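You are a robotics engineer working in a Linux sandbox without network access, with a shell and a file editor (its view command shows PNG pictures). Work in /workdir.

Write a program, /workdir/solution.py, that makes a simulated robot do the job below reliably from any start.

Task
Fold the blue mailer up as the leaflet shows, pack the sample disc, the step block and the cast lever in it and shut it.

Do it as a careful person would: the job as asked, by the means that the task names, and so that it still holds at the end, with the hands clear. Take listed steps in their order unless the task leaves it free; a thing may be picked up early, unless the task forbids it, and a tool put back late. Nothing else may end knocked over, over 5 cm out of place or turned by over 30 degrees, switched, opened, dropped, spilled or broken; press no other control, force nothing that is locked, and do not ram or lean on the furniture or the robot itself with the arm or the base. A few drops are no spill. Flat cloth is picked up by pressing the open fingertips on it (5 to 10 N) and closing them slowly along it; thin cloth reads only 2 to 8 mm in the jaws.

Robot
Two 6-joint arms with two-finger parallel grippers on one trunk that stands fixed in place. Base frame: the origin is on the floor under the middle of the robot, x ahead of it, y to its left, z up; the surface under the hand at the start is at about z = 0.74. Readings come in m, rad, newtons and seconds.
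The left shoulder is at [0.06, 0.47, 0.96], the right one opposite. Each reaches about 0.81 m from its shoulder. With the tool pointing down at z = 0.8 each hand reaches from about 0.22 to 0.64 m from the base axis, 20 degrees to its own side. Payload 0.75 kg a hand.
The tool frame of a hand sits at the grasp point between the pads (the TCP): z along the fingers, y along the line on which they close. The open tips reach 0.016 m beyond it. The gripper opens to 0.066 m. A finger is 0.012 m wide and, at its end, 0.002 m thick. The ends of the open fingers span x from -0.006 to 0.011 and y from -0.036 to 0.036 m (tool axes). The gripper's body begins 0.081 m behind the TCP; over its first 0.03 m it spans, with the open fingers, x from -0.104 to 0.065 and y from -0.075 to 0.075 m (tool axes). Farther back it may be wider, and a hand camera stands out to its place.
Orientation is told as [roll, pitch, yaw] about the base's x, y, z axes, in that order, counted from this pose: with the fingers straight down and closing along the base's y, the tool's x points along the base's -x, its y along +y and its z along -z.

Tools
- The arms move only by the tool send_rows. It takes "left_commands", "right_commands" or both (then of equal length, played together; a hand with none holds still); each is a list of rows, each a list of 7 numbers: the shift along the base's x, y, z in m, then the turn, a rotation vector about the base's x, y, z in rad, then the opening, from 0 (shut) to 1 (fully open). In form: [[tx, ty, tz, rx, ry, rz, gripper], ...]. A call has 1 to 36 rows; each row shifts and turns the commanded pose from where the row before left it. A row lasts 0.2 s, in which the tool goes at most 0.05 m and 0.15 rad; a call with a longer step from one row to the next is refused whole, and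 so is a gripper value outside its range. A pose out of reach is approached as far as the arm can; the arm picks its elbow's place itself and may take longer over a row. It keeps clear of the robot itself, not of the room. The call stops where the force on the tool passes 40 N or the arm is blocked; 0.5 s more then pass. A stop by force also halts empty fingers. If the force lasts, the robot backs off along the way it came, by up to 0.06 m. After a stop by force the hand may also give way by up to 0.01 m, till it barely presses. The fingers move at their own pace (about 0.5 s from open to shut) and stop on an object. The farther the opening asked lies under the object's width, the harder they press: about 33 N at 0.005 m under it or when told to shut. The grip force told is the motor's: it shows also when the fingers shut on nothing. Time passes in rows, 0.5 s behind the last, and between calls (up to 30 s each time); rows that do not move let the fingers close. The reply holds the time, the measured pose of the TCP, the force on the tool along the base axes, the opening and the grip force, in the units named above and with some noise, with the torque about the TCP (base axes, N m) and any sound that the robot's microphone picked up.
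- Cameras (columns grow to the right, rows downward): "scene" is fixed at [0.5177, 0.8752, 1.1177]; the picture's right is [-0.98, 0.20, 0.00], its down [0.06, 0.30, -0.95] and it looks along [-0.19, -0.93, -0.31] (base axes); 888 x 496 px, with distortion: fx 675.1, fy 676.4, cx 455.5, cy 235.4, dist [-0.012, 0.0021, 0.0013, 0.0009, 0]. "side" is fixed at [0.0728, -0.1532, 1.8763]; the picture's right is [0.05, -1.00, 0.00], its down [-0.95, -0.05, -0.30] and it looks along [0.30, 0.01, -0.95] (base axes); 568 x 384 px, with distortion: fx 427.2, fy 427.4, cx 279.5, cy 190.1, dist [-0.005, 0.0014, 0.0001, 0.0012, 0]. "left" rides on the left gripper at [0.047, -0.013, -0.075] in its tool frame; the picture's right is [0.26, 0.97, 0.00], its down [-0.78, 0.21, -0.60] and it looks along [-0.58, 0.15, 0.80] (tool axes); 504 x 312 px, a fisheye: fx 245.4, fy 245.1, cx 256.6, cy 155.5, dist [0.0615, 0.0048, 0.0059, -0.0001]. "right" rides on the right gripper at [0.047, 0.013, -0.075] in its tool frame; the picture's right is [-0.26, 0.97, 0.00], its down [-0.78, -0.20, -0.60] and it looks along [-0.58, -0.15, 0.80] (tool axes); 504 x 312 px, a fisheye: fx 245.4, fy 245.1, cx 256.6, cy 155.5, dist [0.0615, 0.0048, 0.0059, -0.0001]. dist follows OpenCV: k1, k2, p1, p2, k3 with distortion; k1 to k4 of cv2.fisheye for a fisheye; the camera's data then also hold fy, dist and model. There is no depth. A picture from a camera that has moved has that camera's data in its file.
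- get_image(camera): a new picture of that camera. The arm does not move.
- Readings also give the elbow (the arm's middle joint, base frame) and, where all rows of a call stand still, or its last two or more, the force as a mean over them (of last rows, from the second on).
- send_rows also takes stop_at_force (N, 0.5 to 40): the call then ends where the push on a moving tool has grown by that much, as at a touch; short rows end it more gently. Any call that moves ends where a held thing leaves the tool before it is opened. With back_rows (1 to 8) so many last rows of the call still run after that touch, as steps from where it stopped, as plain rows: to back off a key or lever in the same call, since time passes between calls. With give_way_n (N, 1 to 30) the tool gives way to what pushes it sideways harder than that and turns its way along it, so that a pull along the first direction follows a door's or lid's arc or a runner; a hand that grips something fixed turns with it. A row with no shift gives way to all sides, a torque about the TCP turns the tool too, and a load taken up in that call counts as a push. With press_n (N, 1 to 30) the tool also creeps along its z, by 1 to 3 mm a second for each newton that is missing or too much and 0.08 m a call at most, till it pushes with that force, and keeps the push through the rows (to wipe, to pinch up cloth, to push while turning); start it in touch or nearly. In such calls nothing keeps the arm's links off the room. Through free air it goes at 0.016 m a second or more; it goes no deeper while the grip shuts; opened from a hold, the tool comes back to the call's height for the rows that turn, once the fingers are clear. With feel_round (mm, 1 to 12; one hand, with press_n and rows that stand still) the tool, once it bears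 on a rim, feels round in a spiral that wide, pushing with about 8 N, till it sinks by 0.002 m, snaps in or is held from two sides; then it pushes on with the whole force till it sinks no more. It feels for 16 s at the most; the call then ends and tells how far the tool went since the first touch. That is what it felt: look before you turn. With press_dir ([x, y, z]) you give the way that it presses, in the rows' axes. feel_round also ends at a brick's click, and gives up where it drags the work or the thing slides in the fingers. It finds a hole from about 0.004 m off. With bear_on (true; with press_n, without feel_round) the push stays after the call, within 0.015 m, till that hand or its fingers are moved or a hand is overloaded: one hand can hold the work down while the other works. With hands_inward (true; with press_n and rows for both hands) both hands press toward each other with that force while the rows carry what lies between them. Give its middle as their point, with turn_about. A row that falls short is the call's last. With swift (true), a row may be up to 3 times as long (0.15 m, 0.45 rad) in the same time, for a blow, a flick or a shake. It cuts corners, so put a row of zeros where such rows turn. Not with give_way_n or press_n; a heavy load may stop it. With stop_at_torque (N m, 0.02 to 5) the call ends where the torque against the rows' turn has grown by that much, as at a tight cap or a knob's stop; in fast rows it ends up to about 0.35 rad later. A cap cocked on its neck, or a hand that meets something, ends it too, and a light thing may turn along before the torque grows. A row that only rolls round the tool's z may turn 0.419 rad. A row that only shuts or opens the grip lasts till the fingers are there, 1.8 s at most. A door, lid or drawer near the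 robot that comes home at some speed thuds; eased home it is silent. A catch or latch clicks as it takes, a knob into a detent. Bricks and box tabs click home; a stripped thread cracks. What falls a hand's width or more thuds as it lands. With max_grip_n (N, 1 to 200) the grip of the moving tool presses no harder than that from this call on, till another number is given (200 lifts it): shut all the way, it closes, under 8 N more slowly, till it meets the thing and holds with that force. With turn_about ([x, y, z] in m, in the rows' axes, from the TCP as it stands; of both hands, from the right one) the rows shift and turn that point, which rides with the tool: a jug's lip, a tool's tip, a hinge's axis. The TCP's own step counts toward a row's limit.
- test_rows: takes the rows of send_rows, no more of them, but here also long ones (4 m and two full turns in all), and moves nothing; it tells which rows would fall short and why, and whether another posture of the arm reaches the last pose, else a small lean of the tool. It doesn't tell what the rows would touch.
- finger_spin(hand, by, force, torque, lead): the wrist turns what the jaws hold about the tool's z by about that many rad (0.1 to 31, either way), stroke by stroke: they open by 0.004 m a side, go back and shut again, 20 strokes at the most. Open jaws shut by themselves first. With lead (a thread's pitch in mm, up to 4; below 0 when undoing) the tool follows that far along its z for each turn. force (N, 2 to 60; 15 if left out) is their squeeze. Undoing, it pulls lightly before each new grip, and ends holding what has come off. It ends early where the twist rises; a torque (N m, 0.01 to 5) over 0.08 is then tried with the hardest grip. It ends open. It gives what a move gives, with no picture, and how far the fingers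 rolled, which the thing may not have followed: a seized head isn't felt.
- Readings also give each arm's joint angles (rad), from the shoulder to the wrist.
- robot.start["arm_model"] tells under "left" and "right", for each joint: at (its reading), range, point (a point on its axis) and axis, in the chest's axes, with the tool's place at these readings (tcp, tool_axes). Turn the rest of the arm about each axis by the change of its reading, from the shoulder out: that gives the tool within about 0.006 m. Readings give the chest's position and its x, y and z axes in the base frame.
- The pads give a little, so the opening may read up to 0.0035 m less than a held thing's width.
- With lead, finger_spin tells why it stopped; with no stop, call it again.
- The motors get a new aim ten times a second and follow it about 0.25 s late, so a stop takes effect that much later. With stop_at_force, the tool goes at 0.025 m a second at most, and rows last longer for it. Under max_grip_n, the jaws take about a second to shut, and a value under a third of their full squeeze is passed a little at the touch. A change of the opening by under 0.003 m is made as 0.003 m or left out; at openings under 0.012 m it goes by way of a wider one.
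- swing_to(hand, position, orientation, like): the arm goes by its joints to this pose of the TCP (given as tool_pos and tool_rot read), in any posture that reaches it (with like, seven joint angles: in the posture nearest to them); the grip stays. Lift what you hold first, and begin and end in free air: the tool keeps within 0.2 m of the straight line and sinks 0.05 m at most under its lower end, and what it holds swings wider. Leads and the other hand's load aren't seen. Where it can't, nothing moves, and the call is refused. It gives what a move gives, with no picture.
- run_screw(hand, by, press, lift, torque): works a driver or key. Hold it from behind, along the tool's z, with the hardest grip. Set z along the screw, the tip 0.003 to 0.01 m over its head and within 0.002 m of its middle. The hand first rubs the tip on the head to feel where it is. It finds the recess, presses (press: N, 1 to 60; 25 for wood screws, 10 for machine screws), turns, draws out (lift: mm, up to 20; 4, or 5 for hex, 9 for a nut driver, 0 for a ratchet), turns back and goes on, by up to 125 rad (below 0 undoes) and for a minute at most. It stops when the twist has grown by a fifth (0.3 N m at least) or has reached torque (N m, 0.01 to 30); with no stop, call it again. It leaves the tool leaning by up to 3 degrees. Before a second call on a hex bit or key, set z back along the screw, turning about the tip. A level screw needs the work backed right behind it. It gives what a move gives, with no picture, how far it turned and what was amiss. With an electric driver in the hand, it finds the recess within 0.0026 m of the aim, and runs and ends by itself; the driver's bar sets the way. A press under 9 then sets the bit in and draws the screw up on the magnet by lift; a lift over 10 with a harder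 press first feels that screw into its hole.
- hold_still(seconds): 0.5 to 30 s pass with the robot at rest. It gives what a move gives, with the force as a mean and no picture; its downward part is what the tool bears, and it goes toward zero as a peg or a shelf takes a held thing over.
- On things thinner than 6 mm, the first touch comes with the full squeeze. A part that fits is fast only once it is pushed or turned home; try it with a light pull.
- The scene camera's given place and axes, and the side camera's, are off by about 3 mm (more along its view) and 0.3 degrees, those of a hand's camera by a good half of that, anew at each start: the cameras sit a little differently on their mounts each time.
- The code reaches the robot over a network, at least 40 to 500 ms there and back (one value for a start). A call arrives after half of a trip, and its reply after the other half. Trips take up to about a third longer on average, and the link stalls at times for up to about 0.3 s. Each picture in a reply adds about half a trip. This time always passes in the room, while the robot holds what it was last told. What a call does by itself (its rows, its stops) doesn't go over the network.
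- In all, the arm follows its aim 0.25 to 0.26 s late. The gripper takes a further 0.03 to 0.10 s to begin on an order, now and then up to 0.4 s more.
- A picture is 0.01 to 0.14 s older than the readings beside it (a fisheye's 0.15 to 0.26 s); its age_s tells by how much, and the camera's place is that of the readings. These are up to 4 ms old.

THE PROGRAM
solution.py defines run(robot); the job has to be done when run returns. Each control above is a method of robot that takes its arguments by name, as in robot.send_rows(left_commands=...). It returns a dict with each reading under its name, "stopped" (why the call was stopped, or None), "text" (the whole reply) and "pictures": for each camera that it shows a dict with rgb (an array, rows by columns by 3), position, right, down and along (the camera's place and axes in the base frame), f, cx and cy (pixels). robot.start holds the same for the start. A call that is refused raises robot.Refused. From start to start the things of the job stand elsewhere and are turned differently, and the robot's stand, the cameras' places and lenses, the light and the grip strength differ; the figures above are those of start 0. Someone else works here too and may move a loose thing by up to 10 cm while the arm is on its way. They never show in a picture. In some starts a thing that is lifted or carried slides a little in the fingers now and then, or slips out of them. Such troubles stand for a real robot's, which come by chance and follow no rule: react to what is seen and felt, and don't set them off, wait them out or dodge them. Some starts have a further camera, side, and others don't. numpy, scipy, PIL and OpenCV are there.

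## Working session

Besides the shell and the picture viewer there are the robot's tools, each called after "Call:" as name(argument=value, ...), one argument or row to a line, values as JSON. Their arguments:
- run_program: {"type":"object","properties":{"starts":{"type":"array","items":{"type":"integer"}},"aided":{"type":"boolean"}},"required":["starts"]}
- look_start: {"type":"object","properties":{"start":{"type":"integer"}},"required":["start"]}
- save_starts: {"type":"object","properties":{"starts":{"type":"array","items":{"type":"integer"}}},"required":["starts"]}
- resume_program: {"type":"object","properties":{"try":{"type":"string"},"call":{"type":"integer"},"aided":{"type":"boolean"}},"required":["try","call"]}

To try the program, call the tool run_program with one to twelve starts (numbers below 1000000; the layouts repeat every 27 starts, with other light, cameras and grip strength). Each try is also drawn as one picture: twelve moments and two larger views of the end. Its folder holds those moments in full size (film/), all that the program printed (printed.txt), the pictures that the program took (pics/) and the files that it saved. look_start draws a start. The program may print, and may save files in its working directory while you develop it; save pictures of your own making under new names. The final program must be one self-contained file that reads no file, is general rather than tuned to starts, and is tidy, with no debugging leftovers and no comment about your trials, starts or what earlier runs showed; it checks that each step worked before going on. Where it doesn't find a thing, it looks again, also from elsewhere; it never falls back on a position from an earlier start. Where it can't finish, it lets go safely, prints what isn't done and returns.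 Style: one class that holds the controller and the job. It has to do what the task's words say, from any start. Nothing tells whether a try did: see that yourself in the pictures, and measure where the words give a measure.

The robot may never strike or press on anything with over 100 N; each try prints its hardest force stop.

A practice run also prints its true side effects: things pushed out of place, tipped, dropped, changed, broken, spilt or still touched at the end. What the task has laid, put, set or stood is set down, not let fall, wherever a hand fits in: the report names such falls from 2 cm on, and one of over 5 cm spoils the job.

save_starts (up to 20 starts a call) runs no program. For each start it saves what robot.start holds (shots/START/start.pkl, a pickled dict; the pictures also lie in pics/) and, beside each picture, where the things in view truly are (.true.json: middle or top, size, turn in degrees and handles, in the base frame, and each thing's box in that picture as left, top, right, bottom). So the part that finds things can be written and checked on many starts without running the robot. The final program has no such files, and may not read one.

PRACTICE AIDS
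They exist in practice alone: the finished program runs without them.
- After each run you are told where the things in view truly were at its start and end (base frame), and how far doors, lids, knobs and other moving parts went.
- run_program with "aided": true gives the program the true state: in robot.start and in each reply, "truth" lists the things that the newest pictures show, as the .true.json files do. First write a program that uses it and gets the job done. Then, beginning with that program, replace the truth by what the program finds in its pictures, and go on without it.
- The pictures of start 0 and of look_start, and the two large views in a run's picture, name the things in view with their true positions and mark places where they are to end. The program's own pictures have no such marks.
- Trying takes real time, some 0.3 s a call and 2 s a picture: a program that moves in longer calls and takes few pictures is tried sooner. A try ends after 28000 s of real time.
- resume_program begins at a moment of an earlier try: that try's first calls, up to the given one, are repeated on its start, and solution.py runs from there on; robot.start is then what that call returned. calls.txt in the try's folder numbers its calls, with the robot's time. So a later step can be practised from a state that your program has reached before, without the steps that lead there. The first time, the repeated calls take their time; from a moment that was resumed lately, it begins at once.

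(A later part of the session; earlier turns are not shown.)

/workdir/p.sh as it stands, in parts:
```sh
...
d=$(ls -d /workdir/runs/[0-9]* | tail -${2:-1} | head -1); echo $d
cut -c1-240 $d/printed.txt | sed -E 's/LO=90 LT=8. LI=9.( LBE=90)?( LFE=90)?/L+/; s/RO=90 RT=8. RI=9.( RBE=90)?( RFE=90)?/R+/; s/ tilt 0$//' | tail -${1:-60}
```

View /workdir/v/all.png

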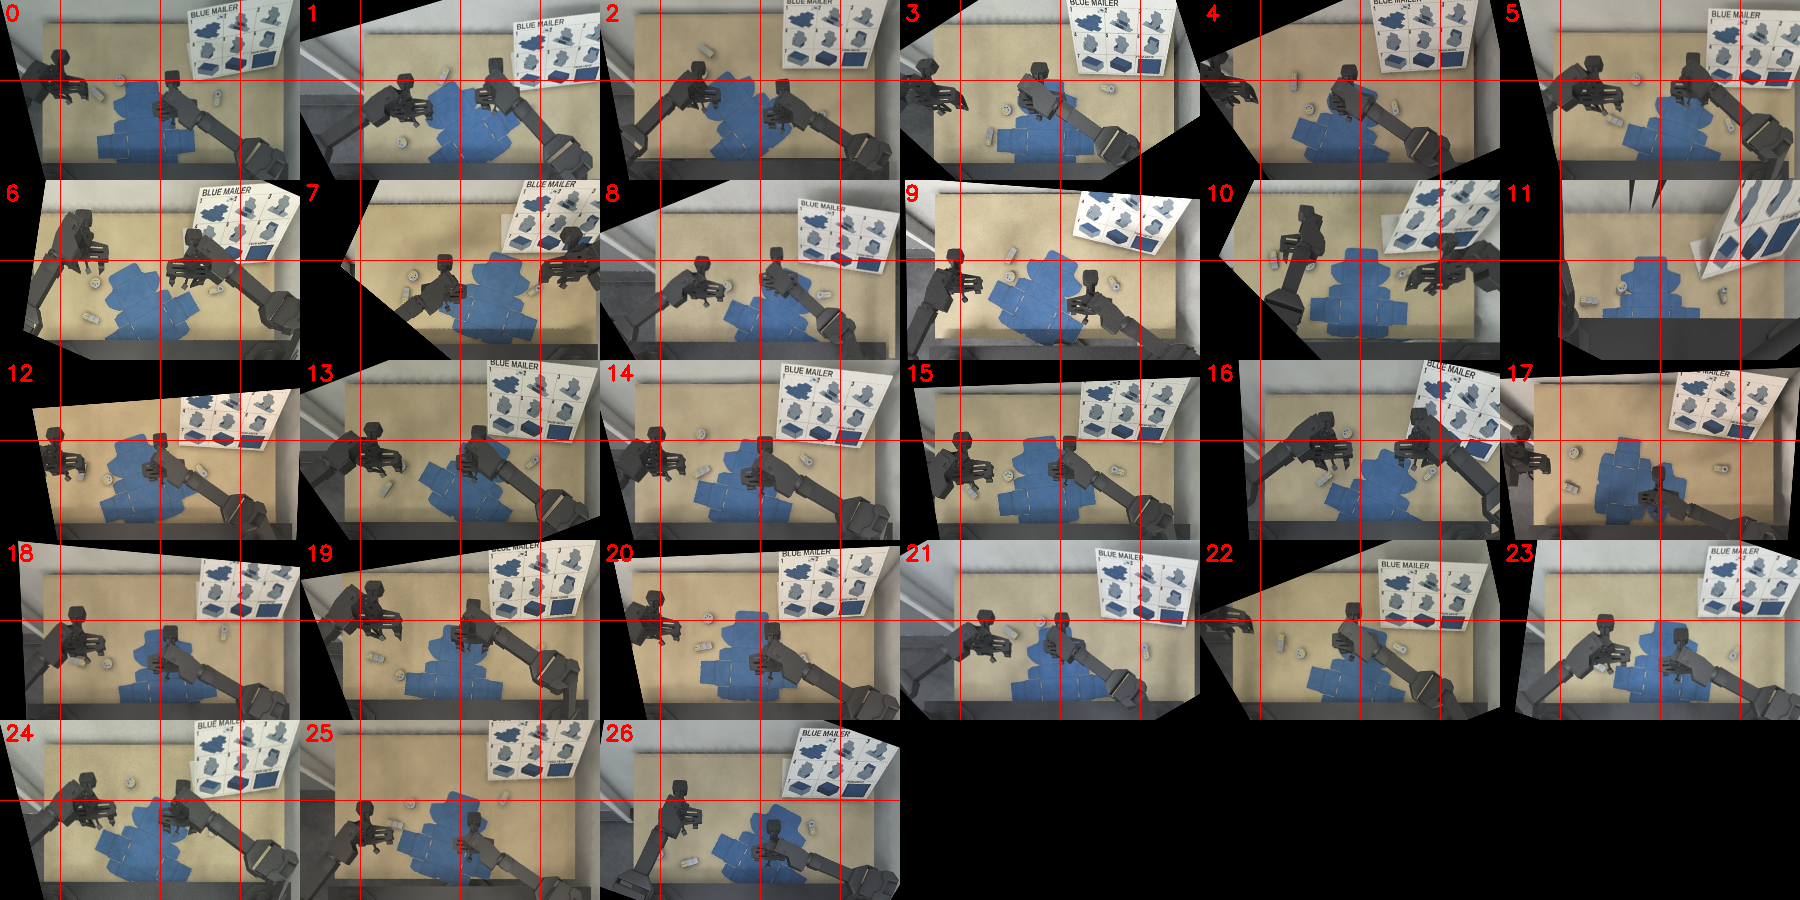

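```bash
cd /workdir; for r in 042 049 056 058 059 060 065 066 069 071; do echo "--- $r"; sed -n '/^def run/,$p' runs/${r}_start20/solution.py | cut -c1-260; done
```

```text
--- 042
def run(robot):
    j=Dev(robot,('018_start20',110)); j.cheat()
    j.raise_front_wall(); j.look(); j.mark('front')
    j.raise_back_wall(); j.look(); j.mark('back')
    j.carry('right',[np.array(p,float) for p in [(370,100,j.box['yaw']),(370,100,20),(350,0,0)]])
    j.release('right'); j.look(); j.mark('B')
--- 049
def run(robot):
    j=Dev(robot,('047_start20',182)); j.cheat(); self=j
    self.go("right", self.by("right", UP * 8))
    self.hold("right", -38, 0, 0, 4, 180, 12, 0)
    self.look()
    start = self.box["back"] - 12
    at = lambda radius, angle, force=0.0: self.on_wall("left", "back", radius, 0, angle, 48, force)
    self.go("left", j.by('left',(0,70,0),0), at(300, start), at(236, start))
    self.push("left", [at(236, a, 0.5) for a in np.linspace(start, 90, 7)] + [at(140, 92), at(62, 92, 2)], speed=120)
    self.look()
    self.lean("right", 0, 33, 180); j.show('right'); j.look()
    self.set_wall("left", "back", 0)
    self.go("left", self.room("left", 200, 0, 60, 180, 45, -90))
    self.lean("right", 0, 4, 180)
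    self.release(*HANDS); j.look(); j.mark('back')
    j.take_front('right',-40); j.look()
    j.carry('right',[np.array(p,float) for p in [(370,100,j.box['yaw']),(370,100,20),(350,0,0)]])
    j.look(); j.mark('B')
--- 056
def run(robot):
    j=Dev(robot,('055_start20',263)); j.cheat(); j.go('right',j.on_front('right',press=7)); j.look()
    j.roll_side('left'); j.look(); j.mark('rolled')
--- 058
def run(robot):
    j=Dev(robot,('056_start20',265)); j.cheat()
    j.roll_side('left'); j.look(); j.mark('rolled')
--- 059
def run(robot):
    j=Dev(robot,('058_start20',294)); j.cheat()
    j.go('right',*[j.by('right',0,40)]*3,j.by('right',UP*90,40),j.home('right')); j.restart('right',66)
    j.grip=('left',-14,(10,0),0); j.go('left',j.on_grip('left',opening=30)); j.settle('left'); j.go('left',j.on_grip('left'),rest=2); j.carry('left',(360,0,14))
    j.go('left',j.on_grip('left',press=7)); j.snap('side','right'); j.look(); j.mark('turned')
    j.fold_ear('right','front'); j.snap('side','right'); j.look(); j.fold_ear('right','back'); j.snap('side','right'); j.look(); j.mark('ears')
    j.break_side('right'); j.snap('side','right'); j.look(); j.mark('broken')
    j.roll_side('right'); j.snap('side','right'); j.look(); j.mark('rolled')
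--- 060
def run(robot):
    j=Dev(robot,('059_start20',337)); j.cheat(); j.box['right outer']=40
    j.roll_side('right'); j.look('right'); j.mark('rolled')
--- 065
def run(robot):
    j=Dev(robot,('060_start20',344)); h='right'
    for f in (6,12,18,24,30):
        j.go(h,j.by(h,0,force=UP*-f),rest=2); j.show(h,f); j.snap('side'); print(tabtext(j,h))
    j.go(h,j.by(h,0,13),rest=2); j.show(h); j.snap('side'); print(tabtext(j,h))
    j.go(h,j.by(h,0,30),rest=2); j.show(h); j.snap('side'); print(tabtext(j,h))
--- 066
def run(robot):
    j=Dev(robot,('065_start20',357)); j.grip=('right',-14,(10,0),0)
    j.go('right',j.on_grip('right',90,100,30),j.home('right')); j.restart('right',JAWS)
    j.grip=('left',-14,(10,0),0); j.carry('left',(330,-50,12)); j.leave('left'); j.go('left',j.home('left')); j.restart('left',JAWS)
    j.look(); trueparts(j); j.mark('at C')
    for h,n in (('left','disc'),('left','block'),('right','lever')):
        j.pick(h,n); j.stow(h,n); j.go(h,j.home(h)); j.restart(h,JAWS); j.look(); trueparts(j)
    j.mark('packed')
    j.fold_wing('right'); j.look(); j.mark('rw')
    j.fold_wing('left'); j.look(); j.mark('lw')
    j.fold_tuck(); j.look(); j.mark('tuck')
    j.lower_lid(); j.mark('low')
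--- 069
def run(robot):
    j=Dev(robot,('066_start20',382))
    j.fold_wing('right'); j.look(); j.mark('rw')
    j.fold_wing('left'); j.look(); j.mark('lw')
    j.fold_tuck(); j.look(); j.mark('tuck')
    if min(j.box['left wing'],j.box['right wing'])>84 and j.box['tuck']>50: j.lower_lid(); j.mark('low')
--- 071
def run(robot):
    j=Dev(robot,('069_start20',448))
    j.lower_lid(); j.look(); j.call('hold_still',seconds=20); j.look()
```

```bash
cd /workdir; for r in 042 049 050 052 053 054 055 056 058 059 066 069 071; do echo "--- $r"; sed -n '/^def run/,$p' runs/${r}_start20/solution.py | cut -c1-300 | tail -n +2 | head -$([ $r -ge 50 -a $r -le 55 ] 2>/dev/null && echo 8 || echo 0);  grep -E 'TRUE|look' runs/${r}_start20/printed.txt | sed -E 's/LO=90 LT=8. LI=9.( LBE=90)?( LFE=90)?/L+/; s/RO=90 RT=8. RI=9.( RBE=90)?( RFE=90)?/R+/; s/ tilt 0$//' | cut -c1-150 | head -$([ $r = 042 ] && echo 7 || echo 12); done
```

```text
--- 042
121 look TRUE (379,40,85.0) 
130  TRUE (382,45,86.0) front=17
132 look TRUE (382,45,86.0) front=17
136  TRUE (386,51,87.0) front=134
137  TRUE (386,51,87.0) front=136 LFE=-2 RFE=-2
138  TRUE (386,51,87.0) front=138 LFE=-6 RFE=-6
139  TRUE (386,51,87.0) front=141 LFE=-11 RFE=-11
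--- 049
195 look TRUE (389,49,85.0) front=80 back=34 LFE=-32 RFE=-33
198 look TRUE (389,50,85.0) front=80 back=93 LFE=-32 RFE=-34
200 look TRUE (389,40,85.0) front=56 back=84 LFE=-7 RFE=-7
203 max TRUE (389,40,85.0) front=56 back=152 lid=-43 LBE=-48 LFE=-7 RBE=-48 RFE=-7
208 look TRUE (390,40,85.0) front=75 back=86 lid=-21 LBE=-25 LFE=-17 RBE=-25 RFE=-17
215 look TRUE (390,39,86.0) front=90 back=83 lid=-21 LBE=-25 LFE=-17 RBE=-25 RFE=-17
218 look TRUE (352,-2,0.0) front=90 back=81 lid=-21 LBE=-25 LFE=-17 RBE=-25 RFE=-17
--- 050
    j=Dev(robot,('049_start20',218)); j.cheat()
    j.grip=(-40,14); j.go('right',j.on_front('right',press=6)); j.look()
    j.fold_ear('left','back'); j.look()
    j.fold_ear('left','front'); j.look(); j.mark('ears')
220 look TRUE (350,-3,1.0) front=90 back=81 lid=-21 LBE=-25 LFE=-17 RBE=-25 RFE=-17
228 max TRUE (362,-27,-11.0) front=93 back=102 lid=-19 LO=-7 LT=5 LBE=35 LFE=-17 LW=48 RO=2 RBE=-25 RFE=-17 tilt 2
230 look TRUE (349,-8,0.0) front=90 back=86 lid=-19 LO=-2 LBE=12 LFE=-17 LW=26 RO=2 RBE=-25 RFE=-17 tilt 2
235 max TRUE (350,-8,0.0) front=90 back=86 lid=-19 LO=-2 LBE=12 LFE=-17 LW=26 RBE=-25 RFE=-17 tilt 1
237 look TRUE (354,-12,-1.0) front=90 back=83 lid=-19 LBE=12 LFE=7 LW=26 RBE=-25 RFE=-17
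--- 052
    j=Dev(robot,('051_start20',235)); j.cheat()
    j.break_side('left'); j.look(); j.mark('broken')
    j.roll_side('left'); j.look(); j.mark('rolled')
241 lifted TRUE (355,-13,-2.0) front=87 back=78 lid=-20 LBE=92 LFE=98 RO=2 RBE=-24 RFE=-17 tilt 6
244 look TRUE (354,-14,-2.0) front=90 back=78 lid=-20 LO=4 LT=2 LI=2 LBE=92 LFE=98 RBE=-22 RFE=-17
246 max TRUE (354,-14,-2.0) front=90 back=78 lid=-20 LO=84 LT=7 LI=6 LBE=92 LFE=98 RBE=-22 RFE=-17
248 look TRUE (354,-14,-2.0) front=90 back=78 lid=-20 LO=40 LBE=92 LFE=98 RBE=-22 RFE=-17
251 up TRUE (354,-14,-2.0) front=90 back=78 lid=-20 LO=90 LT=4 LI=3 LBE=92 LFE=98 RBE=-22 RFE=-17
253 15 TRUE (354,-14,-2.0) front=90 back=78 lid=-20 LO=91 LT=11 LI=9 LBE=92 LFE=98 RBE=-22 RFE=-17
255 30 TRUE (354,-14,-2.0) front=90 back=78 lid=-20 LO=91 LT=22 LI=13 LBE=92 LFE=98 RBE=-22 RFE=-17
257 45 TRUE (354,-14,-2.0) front=90 back=78 lid=-20 LO=91 LT=37 LI=13 LBE=93 LFE=98 RBE=-22 RFE=-17
259 60 TRUE (354,-14,-2.0) front=90 back=78 lid=-20 LO=91 LT=56 LI=13 LBE=95 LFE=98 RBE=-22 RFE=-17
261 75 TRUE (354,-14,-2.0) front=90 back=79 lid=-20 LO=91 LT=67 LI=16 LBE=98 LFE=98 RBE=-22 RFE=-17
263 90 TRUE (354,-14,-2.0) front=90 back=79 lid=-20 LO=91 LT=70 LI=24 LBE=99 LFE=98 RBE=-22 RFE=-17
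265 105 TRUE (349,-24,-15.0) front=91 back=79 lid=-20 LO=88 LT=60 LI=71 LBE=89 LFE=98 RBE=-22 RFE=-17
--- 053
    j=Dev(robot,('052_start20',248)); j.cheat()
    j.carry('right',[np.array([360,0,-18.])]); j.go('right', j.on_front('right',press=7)); j.look(); j.mark('turned')
    j.roll_side('left'); j.look(); j.mark('rolled')
251 look TRUE (360,4,-10.0) front=86 back=77 lid=-20 LO=39 LBE=92 LFE=98 RBE=-22 RFE=-17
254 up TRUE (361,1,-12.0) front=87 back=77 lid=-20 LO=39 LBE=92 LFE=98 RBE=-22 RFE=-17
256 30 TRUE (362,-2,-14.0) front=87 back=77 lid=-20 LO=91 LT=16 LI=12 LBE=92 LFE=99 RBE=-22 RFE=-17
258 60 TRUE (363,-3,-15.0) front=87 back=77 lid=-20 LO=91 LT=48 LI=13 LBE=95 LFE=99 RBE=-22 RFE=-17
260 90 TRUE (363,-3,-15.0) front=87 back=78 lid=-20 LO=91 LT=67 LI=29 LBE=100 LFE=100 RBE=-22 RFE=-17
262 110 TRUE (363,-3,-15.0) front=87 back=78 lid=-20 LO=91 LT=56 LI=63 LBE=96 LFE=99 RBE=-22 RFE=-17
264 130 TRUE (363,-3,-15.0) front=87 back=78 lid=-20 LO=88 LT=56 LI=80 LBE=90 LFE=96 RBE=-22 RFE=-17
266 150 TRUE (363,-2,-14.0) front=87 back=79 lid=-20 LO=89 LT=52 LI=96 LBE=89 LFE=93 RBE=-22 RFE=-17
268 165 TRUE (363,-2,-14.0) front=87 back=80 lid=-20 LO=89 LT=50 LI=108 LBE=89 LFE=91 RBE=-22 RFE=-17
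270 180 TRUE (363,-2,-14.0) front=87 back=80 lid=-20 LO=90 LT=54 LI=117 LBE=90 LFE=90 RBE=-22 RFE=-17
272 shut TRUE (363,-2,-14.0) front=87 back=81 lid=-20 LO=90 LT=57 LI=122 LBE=90 LFE=90 RBE=-22 RFE=-17
274 look TRUE (361,3,-13.0) front=88 back=82 lid=-21 LO=55 LT=34 LI=71 LBE=88 LFE=90 RBE=-22 RFE=-17
--- 054
    j=Dev(robot,('053_start20',272)); j.cheat()
    j.leave_front('right')
    at=lambda x,y=-108,z=52: j.room('right',x,y,z,90,55,180)
    j.go('right',j.room('right',-20,-250,150,90,30,-130),at(105,-200,90),at(105,-160,52),at(100)); j.settle('right'); j.look()
    for x in (72,66,61,56):
        j.go('right',at(x)); j.show('right'); j.look()
    for w in (16,12,0):
        j.go('left',j.by('left',0,w),rest=3); j.show('left'); j.look()
278 look TRUE (367,-4,-11.0) front=87 back=82 lid=-21 LO=90 LT=60 LI=120 LBE=90 LFE=90 RBE=-27 RFE=-17
280 look TRUE (367,-4,-11.0) front=87 back=82 lid=-21 LO=90 LT=60 LI=120 LBE=90 LFE=90 RBE=-17 RFE=-17
282 look TRUE (367,-4,-11.0) front=87 back=82 lid=-21 LO=90 LT=60 LI=120 LBE=90 LFE=90 RBE=-10 RFE=-17 RW=2
284 look TRUE (367,-4,-11.0) front=87 back=82 lid=-21 LO=90 LT=60 LI=120 LBE=90 LFE=90 RBE=-3 RFE=-17 RW=3
286 look TRUE (367,-4,-11.0) front=87 back=82 lid=-21 LO=90 LT=60 LI=120 LBE=90 LFE=90 RBE=5 RFE=-17 RW=4
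288 look TRUE (367,-4,-11.0) front=87 back=84 lid=-21 LO=90 LT=59 LI=119 LBE=90 LFE=90 RBE=6 RFE=-17 RW=3
290 look TRUE (367,-2,-12.0) front=87 back=84 lid=-21 LO=90 LT=61 LI=119 LBE=90 LFE=90 RBE=6 RFE=-17 RW=3
292 look TRUE (367,-2,-12.0) front=87 back=84 lid=-21 LO=90 LT=61 LI=119 LBE=90 LFE=90 RBE=7 RFE=-17 RW=3
294 look TRUE (367,-2,-12.0) front=87 back=84 lid=-21 LO=90 LT=61 LI=119 LBE=90 LFE=90 RBE=7 RFE=-17 RW=3
296 look TRUE (367,-2,-12.0) front=87 back=84 lid=-21 LO=90 LT=61 LI=119 LBE=90 LFE=90 RBE=8 RFE=-17 RW=4
298 look TRUE (367,-2,-12.0) front=87 back=84 lid=-21 LO=90 LT=62 LI=118 LBE=90 LFE=90 RBE=8 RFE=-17 RW=4
300 look TRUE (365,10,-16.0) front=87 back=84 lid=-21 LO=90 LT=54 LI=114 LBE=90 LFE=90 RO=2 RBE=8 RFE=-17 tilt 2
--- 055
    j=Dev(robot,('053_start20',251)); j.cheat()
    def at(b,l,d=-8,dy=0):
        p,R=j.spot('left wing',200,130,{'back':b,'lid':l},d); return j.room('left',*p+[0,dy,0],-90,58,180)
    j.go('left',j.room('left',60,330,130,-90,58,180),at(78,-20,-35,70),at(78,-20,-30)); j.settle('left')
    j.go('left',at(88,-12),at(97,-5),speed=60); j.look(); j.call('hold_still',seconds=20); j.look()
    j.go('left',at(88,-12),at(78,-20,-30),at(78,-20,-35,70),speed=40); j.look()
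    j.go('left',j.room('left',60,330,130,-90,58,180)); j.look(); j.mark('upright')
257 look TRUE (359,3,-11.0) front=92 back=92 lid=-10 LO=39 LBE=92 LFE=98 LW=9 RO=2 RBE=-22 RFE=-17 tilt 6
259 look TRUE (359,3,-12.0) front=92 back=92 lid=-10 LO=39 LBE=92 LFE=98 LW=9 RO=2 RBE=-22 RFE=-17 tilt 7
261 look TRUE (360,3,-12.0) front=87 back=87 lid=-18 LO=39 LBE=92 LFE=98 LW=2 RBE=-22 RFE=-17
263 look TRUE (359,3,-12.0) front=87 back=87 lid=-18 LO=39 LBE=92 LFE=98 LW=2 RBE=-22 RFE=-17
--- 056
265 look TRUE (354,4,-9.0) front=88 back=87 lid=-18 LO=39 LBE=92 LFE=98 LW=2 RBE=-22 RFE=-17
268 up TRUE (354,4,-9.0) front=88 back=87 lid=-18 LO=90 LT=4 LI=3 LBE=92 LFE=98 RBE=-22 RFE=-17
270 30 TRUE (354,4,-9.0) front=88 back=87 lid=-18 LO=90 LT=17 LI=13 LBE=92 LFE=98 RBE=-22 RFE=-17
272 60 TRUE (354,4,-9.0) front=88 back=87 lid=-18 LO=90 LT=42 LI=14 LBE=92 LFE=98 RBE=-22 RFE=-17
274 90 TRUE (354,4,-9.0) front=88 back=87 lid=-18 LO=90 LT=70 LI=13 LBE=92 LFE=98 RBE=-22 RFE=-17
276 110 TRUE (354,3,-9.0) front=88 back=86 lid=-19 LO=90 LT=89 LI=11 LBE=92 LFE=98 RBE=-22 RFE=-17
278 130 TRUE (354,3,-9.0) front=88 back=86 lid=-19 LO=90 LT=96 LI=20 LBE=93 LFE=98 RBE=-22 RFE=-17
280 150 TRUE (354,3,-9.0) front=88 back=86 lid=-19 LO=90 LT=99 LI=38 LBE=91 LFE=94 RBE=-22 RFE=-17
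282 165 TRUE (354,2,-9.0) front=88 back=86 lid=-19 LO=90 LT=99 LI=58 LBE=90 LFE=93 RBE=-22 RFE=-17
284 180 TRUE (354,2,-9.0) front=88 back=86 lid=-19 LO=90 LT=96 LI=64 LBE=90 LFE=92 RBE=-22 RFE=-17
286 shut TRUE (354,2,-9.0) front=88 back=86 lid=-19 LO=90 LT=96 LI=65 LBE=91 LFE=92 RBE=-22 RFE=-17
288 look TRUE (353,4,-8.0) front=88 back=86 lid=-19 LO=52 LT=57 LI=35 LBE=89 LFE=89 RBE=-22 RFE=-17
--- 058
270 up TRUE (354,4,-9.0) front=88 back=87 lid=-18 LO=90 LT=4 LI=3 LBE=92 LFE=98 RBE=-22 RFE=-17
274 90 TRUE (354,4,-9.0) front=88 back=87 lid=-18 LO=90 LT=84 LI=12 LBE=94 LFE=98 RBE=-22 RFE=-17
276 110 TRUE (354,4,-9.0) front=88 back=87 lid=-18 LO=90 LT=97 LI=15 LBE=93 LFE=97 RBE=-22 RFE=-17
278 130 TRUE (354,3,-9.0) front=88 back=87 lid=-18 LO=90 LT=98 LI=33 LBE=92 LFE=93 RBE=-22 RFE=-17
280 150 TRUE (354,3,-9.0) front=88 back=87 lid=-18 LO=90 LT=98 LI=52 LBE=91 LFE=92 RBE=-22 RFE=-17
282 160 TRUE (354,3,-9.0) front=88 back=87 lid=-18 LO=89 LT=98 LI=62 LBE=90 LFE=91 RBE=-22 RFE=-17
284 170 TRUE (354,3,-9.0) front=88 back=87 lid=-18 LO=89 LT=93 LI=70 LBE=90 LFE=90 RBE=-22 RFE=-17
286 180 TRUE (354,3,-9.0) front=88 back=86 lid=-18 LO=89 LT=76 LI=95 LBE=90 LFE=90 RBE=-22 RFE=-17
288 shut TRUE (354,2,-9.0) front=88 back=86 lid=-18 LO=90 LT=79 LI=101 LBE=90 LFE=90 RBE=-22 RFE=-17
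290 13 TRUE (354,2,-9.0) front=88 back=88 lid=-18 L+ RBE=-22 RFE=-17
292 16 TRUE (354,2,-9.0) front=88 back=88 lid=-18 L+ RBE=-22 RFE=-17
294 25 TRUE (354,2,-9.0) front=88 back=88 lid=-18 L+ RBE=-22 RFE=-17
--- 059
304 look TRUE (361,-3,14.0) front=88 back=88 lid=-19 LO=90 LT=81 LI=100 LBE=90 LFE=90 RBE=-22 RFE=-17
310 max TRUE (361,-3,14.0) front=90 back=88 lid=-19 LO=90 LT=81 LI=100 LBE=90 LFE=90 RBE=-22 RFE=161
314 look TRUE (361,-3,14.0) front=90 back=88 lid=-19 LO=90 LT=81 LI=100 LBE=90 LFE=90 RBE=-22 RFE=161
320 max TRUE (361,-3,14.0) front=90 back=88 lid=-19 L+ RBE=160 RFE=96
324 look TRUE (361,-3,14.0) front=90 back=88 lid=-19 L+ RBE=160 RFE=96
328 lifted TRUE (358,-4,13.0) front=90 back=88 lid=-19 L+ RBE=160 RFE=96 tilt 5
331 look TRUE (359,-5,14.0) front=90 back=88 lid=-19 L+ RO=4 RT=2 RI=2 RBE=160 RFE=96
333 max TRUE (359,-5,14.0) front=90 back=88 lid=-19 L+ RO=4 RT=7 RI=6 RBE=160 RFE=96
337 look TRUE (359,-5,14.0) front=90 back=88 lid=-20 L+ RO=4 RBE=160 RFE=96
342 shut TRUE (360,-5,14.0) front=90 back=88 lid=-20 L+ RO=89 RT=96 RI=66 RBE=90 RFE=90
348 look TRUE (358,-8,13.0) front=90 back=88 lid=-20 L+ RO=89 RT=89 RI=74 RBE=90 RFE=90
--- 066
363 look (330,-52,12.0) front=90 back=88 lid=-19 L+ R+
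382 look (330,-52,12.0) front=90 back=88 lid=-19 L+ R+
407 look (279,-221,30.0) front=90 back=91 lid=-20 L+ R+
430 look (260,-78,-6.0) front=90 back=91 lid=-21 L+ R+ RW=35
438 look (260,-78,-6.0) front=90 back=89 lid=-23 L+ R+ RW=35
444 max TRUE (239,-24,0.0) front=90 back=90 lid=-17 R+ RW=47
450 look (238,-24,-1.0) front=90 back=89 lid=-23 L+ R+ RW=35
457 look (239,-24,0.0) front=90 back=89 lid=-23 L+ R+ RW=35
465 max TRUE (237,-106,0.0) front=90 back=91 lid=-14 L+ LW=25 RW=35
471 look (237,-106,0.0) front=90 back=91 lid=-19 L+ LW=18 R+ RW=35
476 look (237,-107,0.0) front=90 back=91 lid=-18 L+ LW=19 R+ RW=35
486 max TRUE (237,-105,0.0) front=90 back=91 lid=-13 tuck=-32 L+ LW=18 RI=99 RBE=90 RW=35
--- 069
390 look (327,-57,11.0) front=90 back=91 lid=-9 tuck=5 L+ R+
396 145 TRUE (329,-53,11.0) front=90 back=91 lid=-11 tuck=6 LT=82 R+ RW=141 tilt 2
399 max TRUE (331,-53,12.0) front=90 back=91 lid=-10 tuck=5 LT=82 R+ RW=169 tilt 2
404 look (326,-46,17.0) front=90 back=91 lid=-17 tuck=2 L+ R+ RW=98
412 look (320,-43,17.0) front=90 back=91 lid=-8 tuck=5 L+ R+ RW=98
418 145 TRUE (322,-50,17.0) front=90 back=91 lid=-9 tuck=6 L+ LW=149 RT=81 RBE=90 RW=98 tilt 1
421 max TRUE (327,-47,16.0) front=90 back=91 lid=-7 tuck=5 L+ LW=170 RT=81 RBE=90 RW=98 tilt 2
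426 look (328,-47,14.0) front=90 back=91 lid=-15 tuck=2 L+ LW=99 R+ RW=98
433 look (327,-47,14.0) front=90 back=91 lid=-15 tuck=2 L+ LW=99 R+ RW=98
444 max TRUE (332,-44,15.0) front=90 back=90 lid=-17 tuck=107 L+ LW=99 RT=81 RI=99 RBE=90 RW=98
448 look (329,-48,15.0) front=90 back=90 lid=-14 tuck=61 L+ LW=99 R+ RW=98
454  TRUE (329,-48,15.0) front=90 back=90 lid=-13 tuck=62 L+ LW=98 RT=81 RI=99 RBE=90 RW=98
--- 071
454  TRUE (329,-47,15.0) front=90 back=90 lid=-10 tuck=63 L+ LW=98 RW=98
456  TRUE (329,-47,15.0) front=90 back=91 tuck=83 L+ LW=98 RW=98
458  TRUE (329,-47,15.0) front=90 back=91 lid=17 tuck=100 L+ LW=98 RW=98
460  TRUE (329,-47,15.0) front=90 back=91 lid=28 tuck=104 L+ LW=98 RW=98
462  TRUE (330,-48,15.0) front=90 back=91 lid=40 tuck=104 L+ LW=98 RW=98
464  TRUE (330,-48,15.0) front=90 back=91 lid=48 tuck=106 L+ LW=98 RW=98
466  TRUE (331,-48,15.0) front=90 back=91 lid=56 tuck=106 L+ LW=98 RW=98
468  TRUE (333,-48,16.0) front=90 back=91 lid=64 tuck=106 L+ LW=98 RW=98
470  TRUE (329,-48,16.0) front=88 back=91 lid=63 tuck=104 L+ LW=98 RW=98
472  TRUE (329,-48,16.0) front=89 back=91 lid=75 tuck=100 L+ LW=98 RW=98
474  TRUE (329,-48,16.0) front=89 back=91 lid=87 tuck=93 L+ LW=98 RW=98
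477 pressed TRUE (329,-48,16.0) front=89 back=91 lid=91 tuck=88 L+ LW=98 RW=98
```

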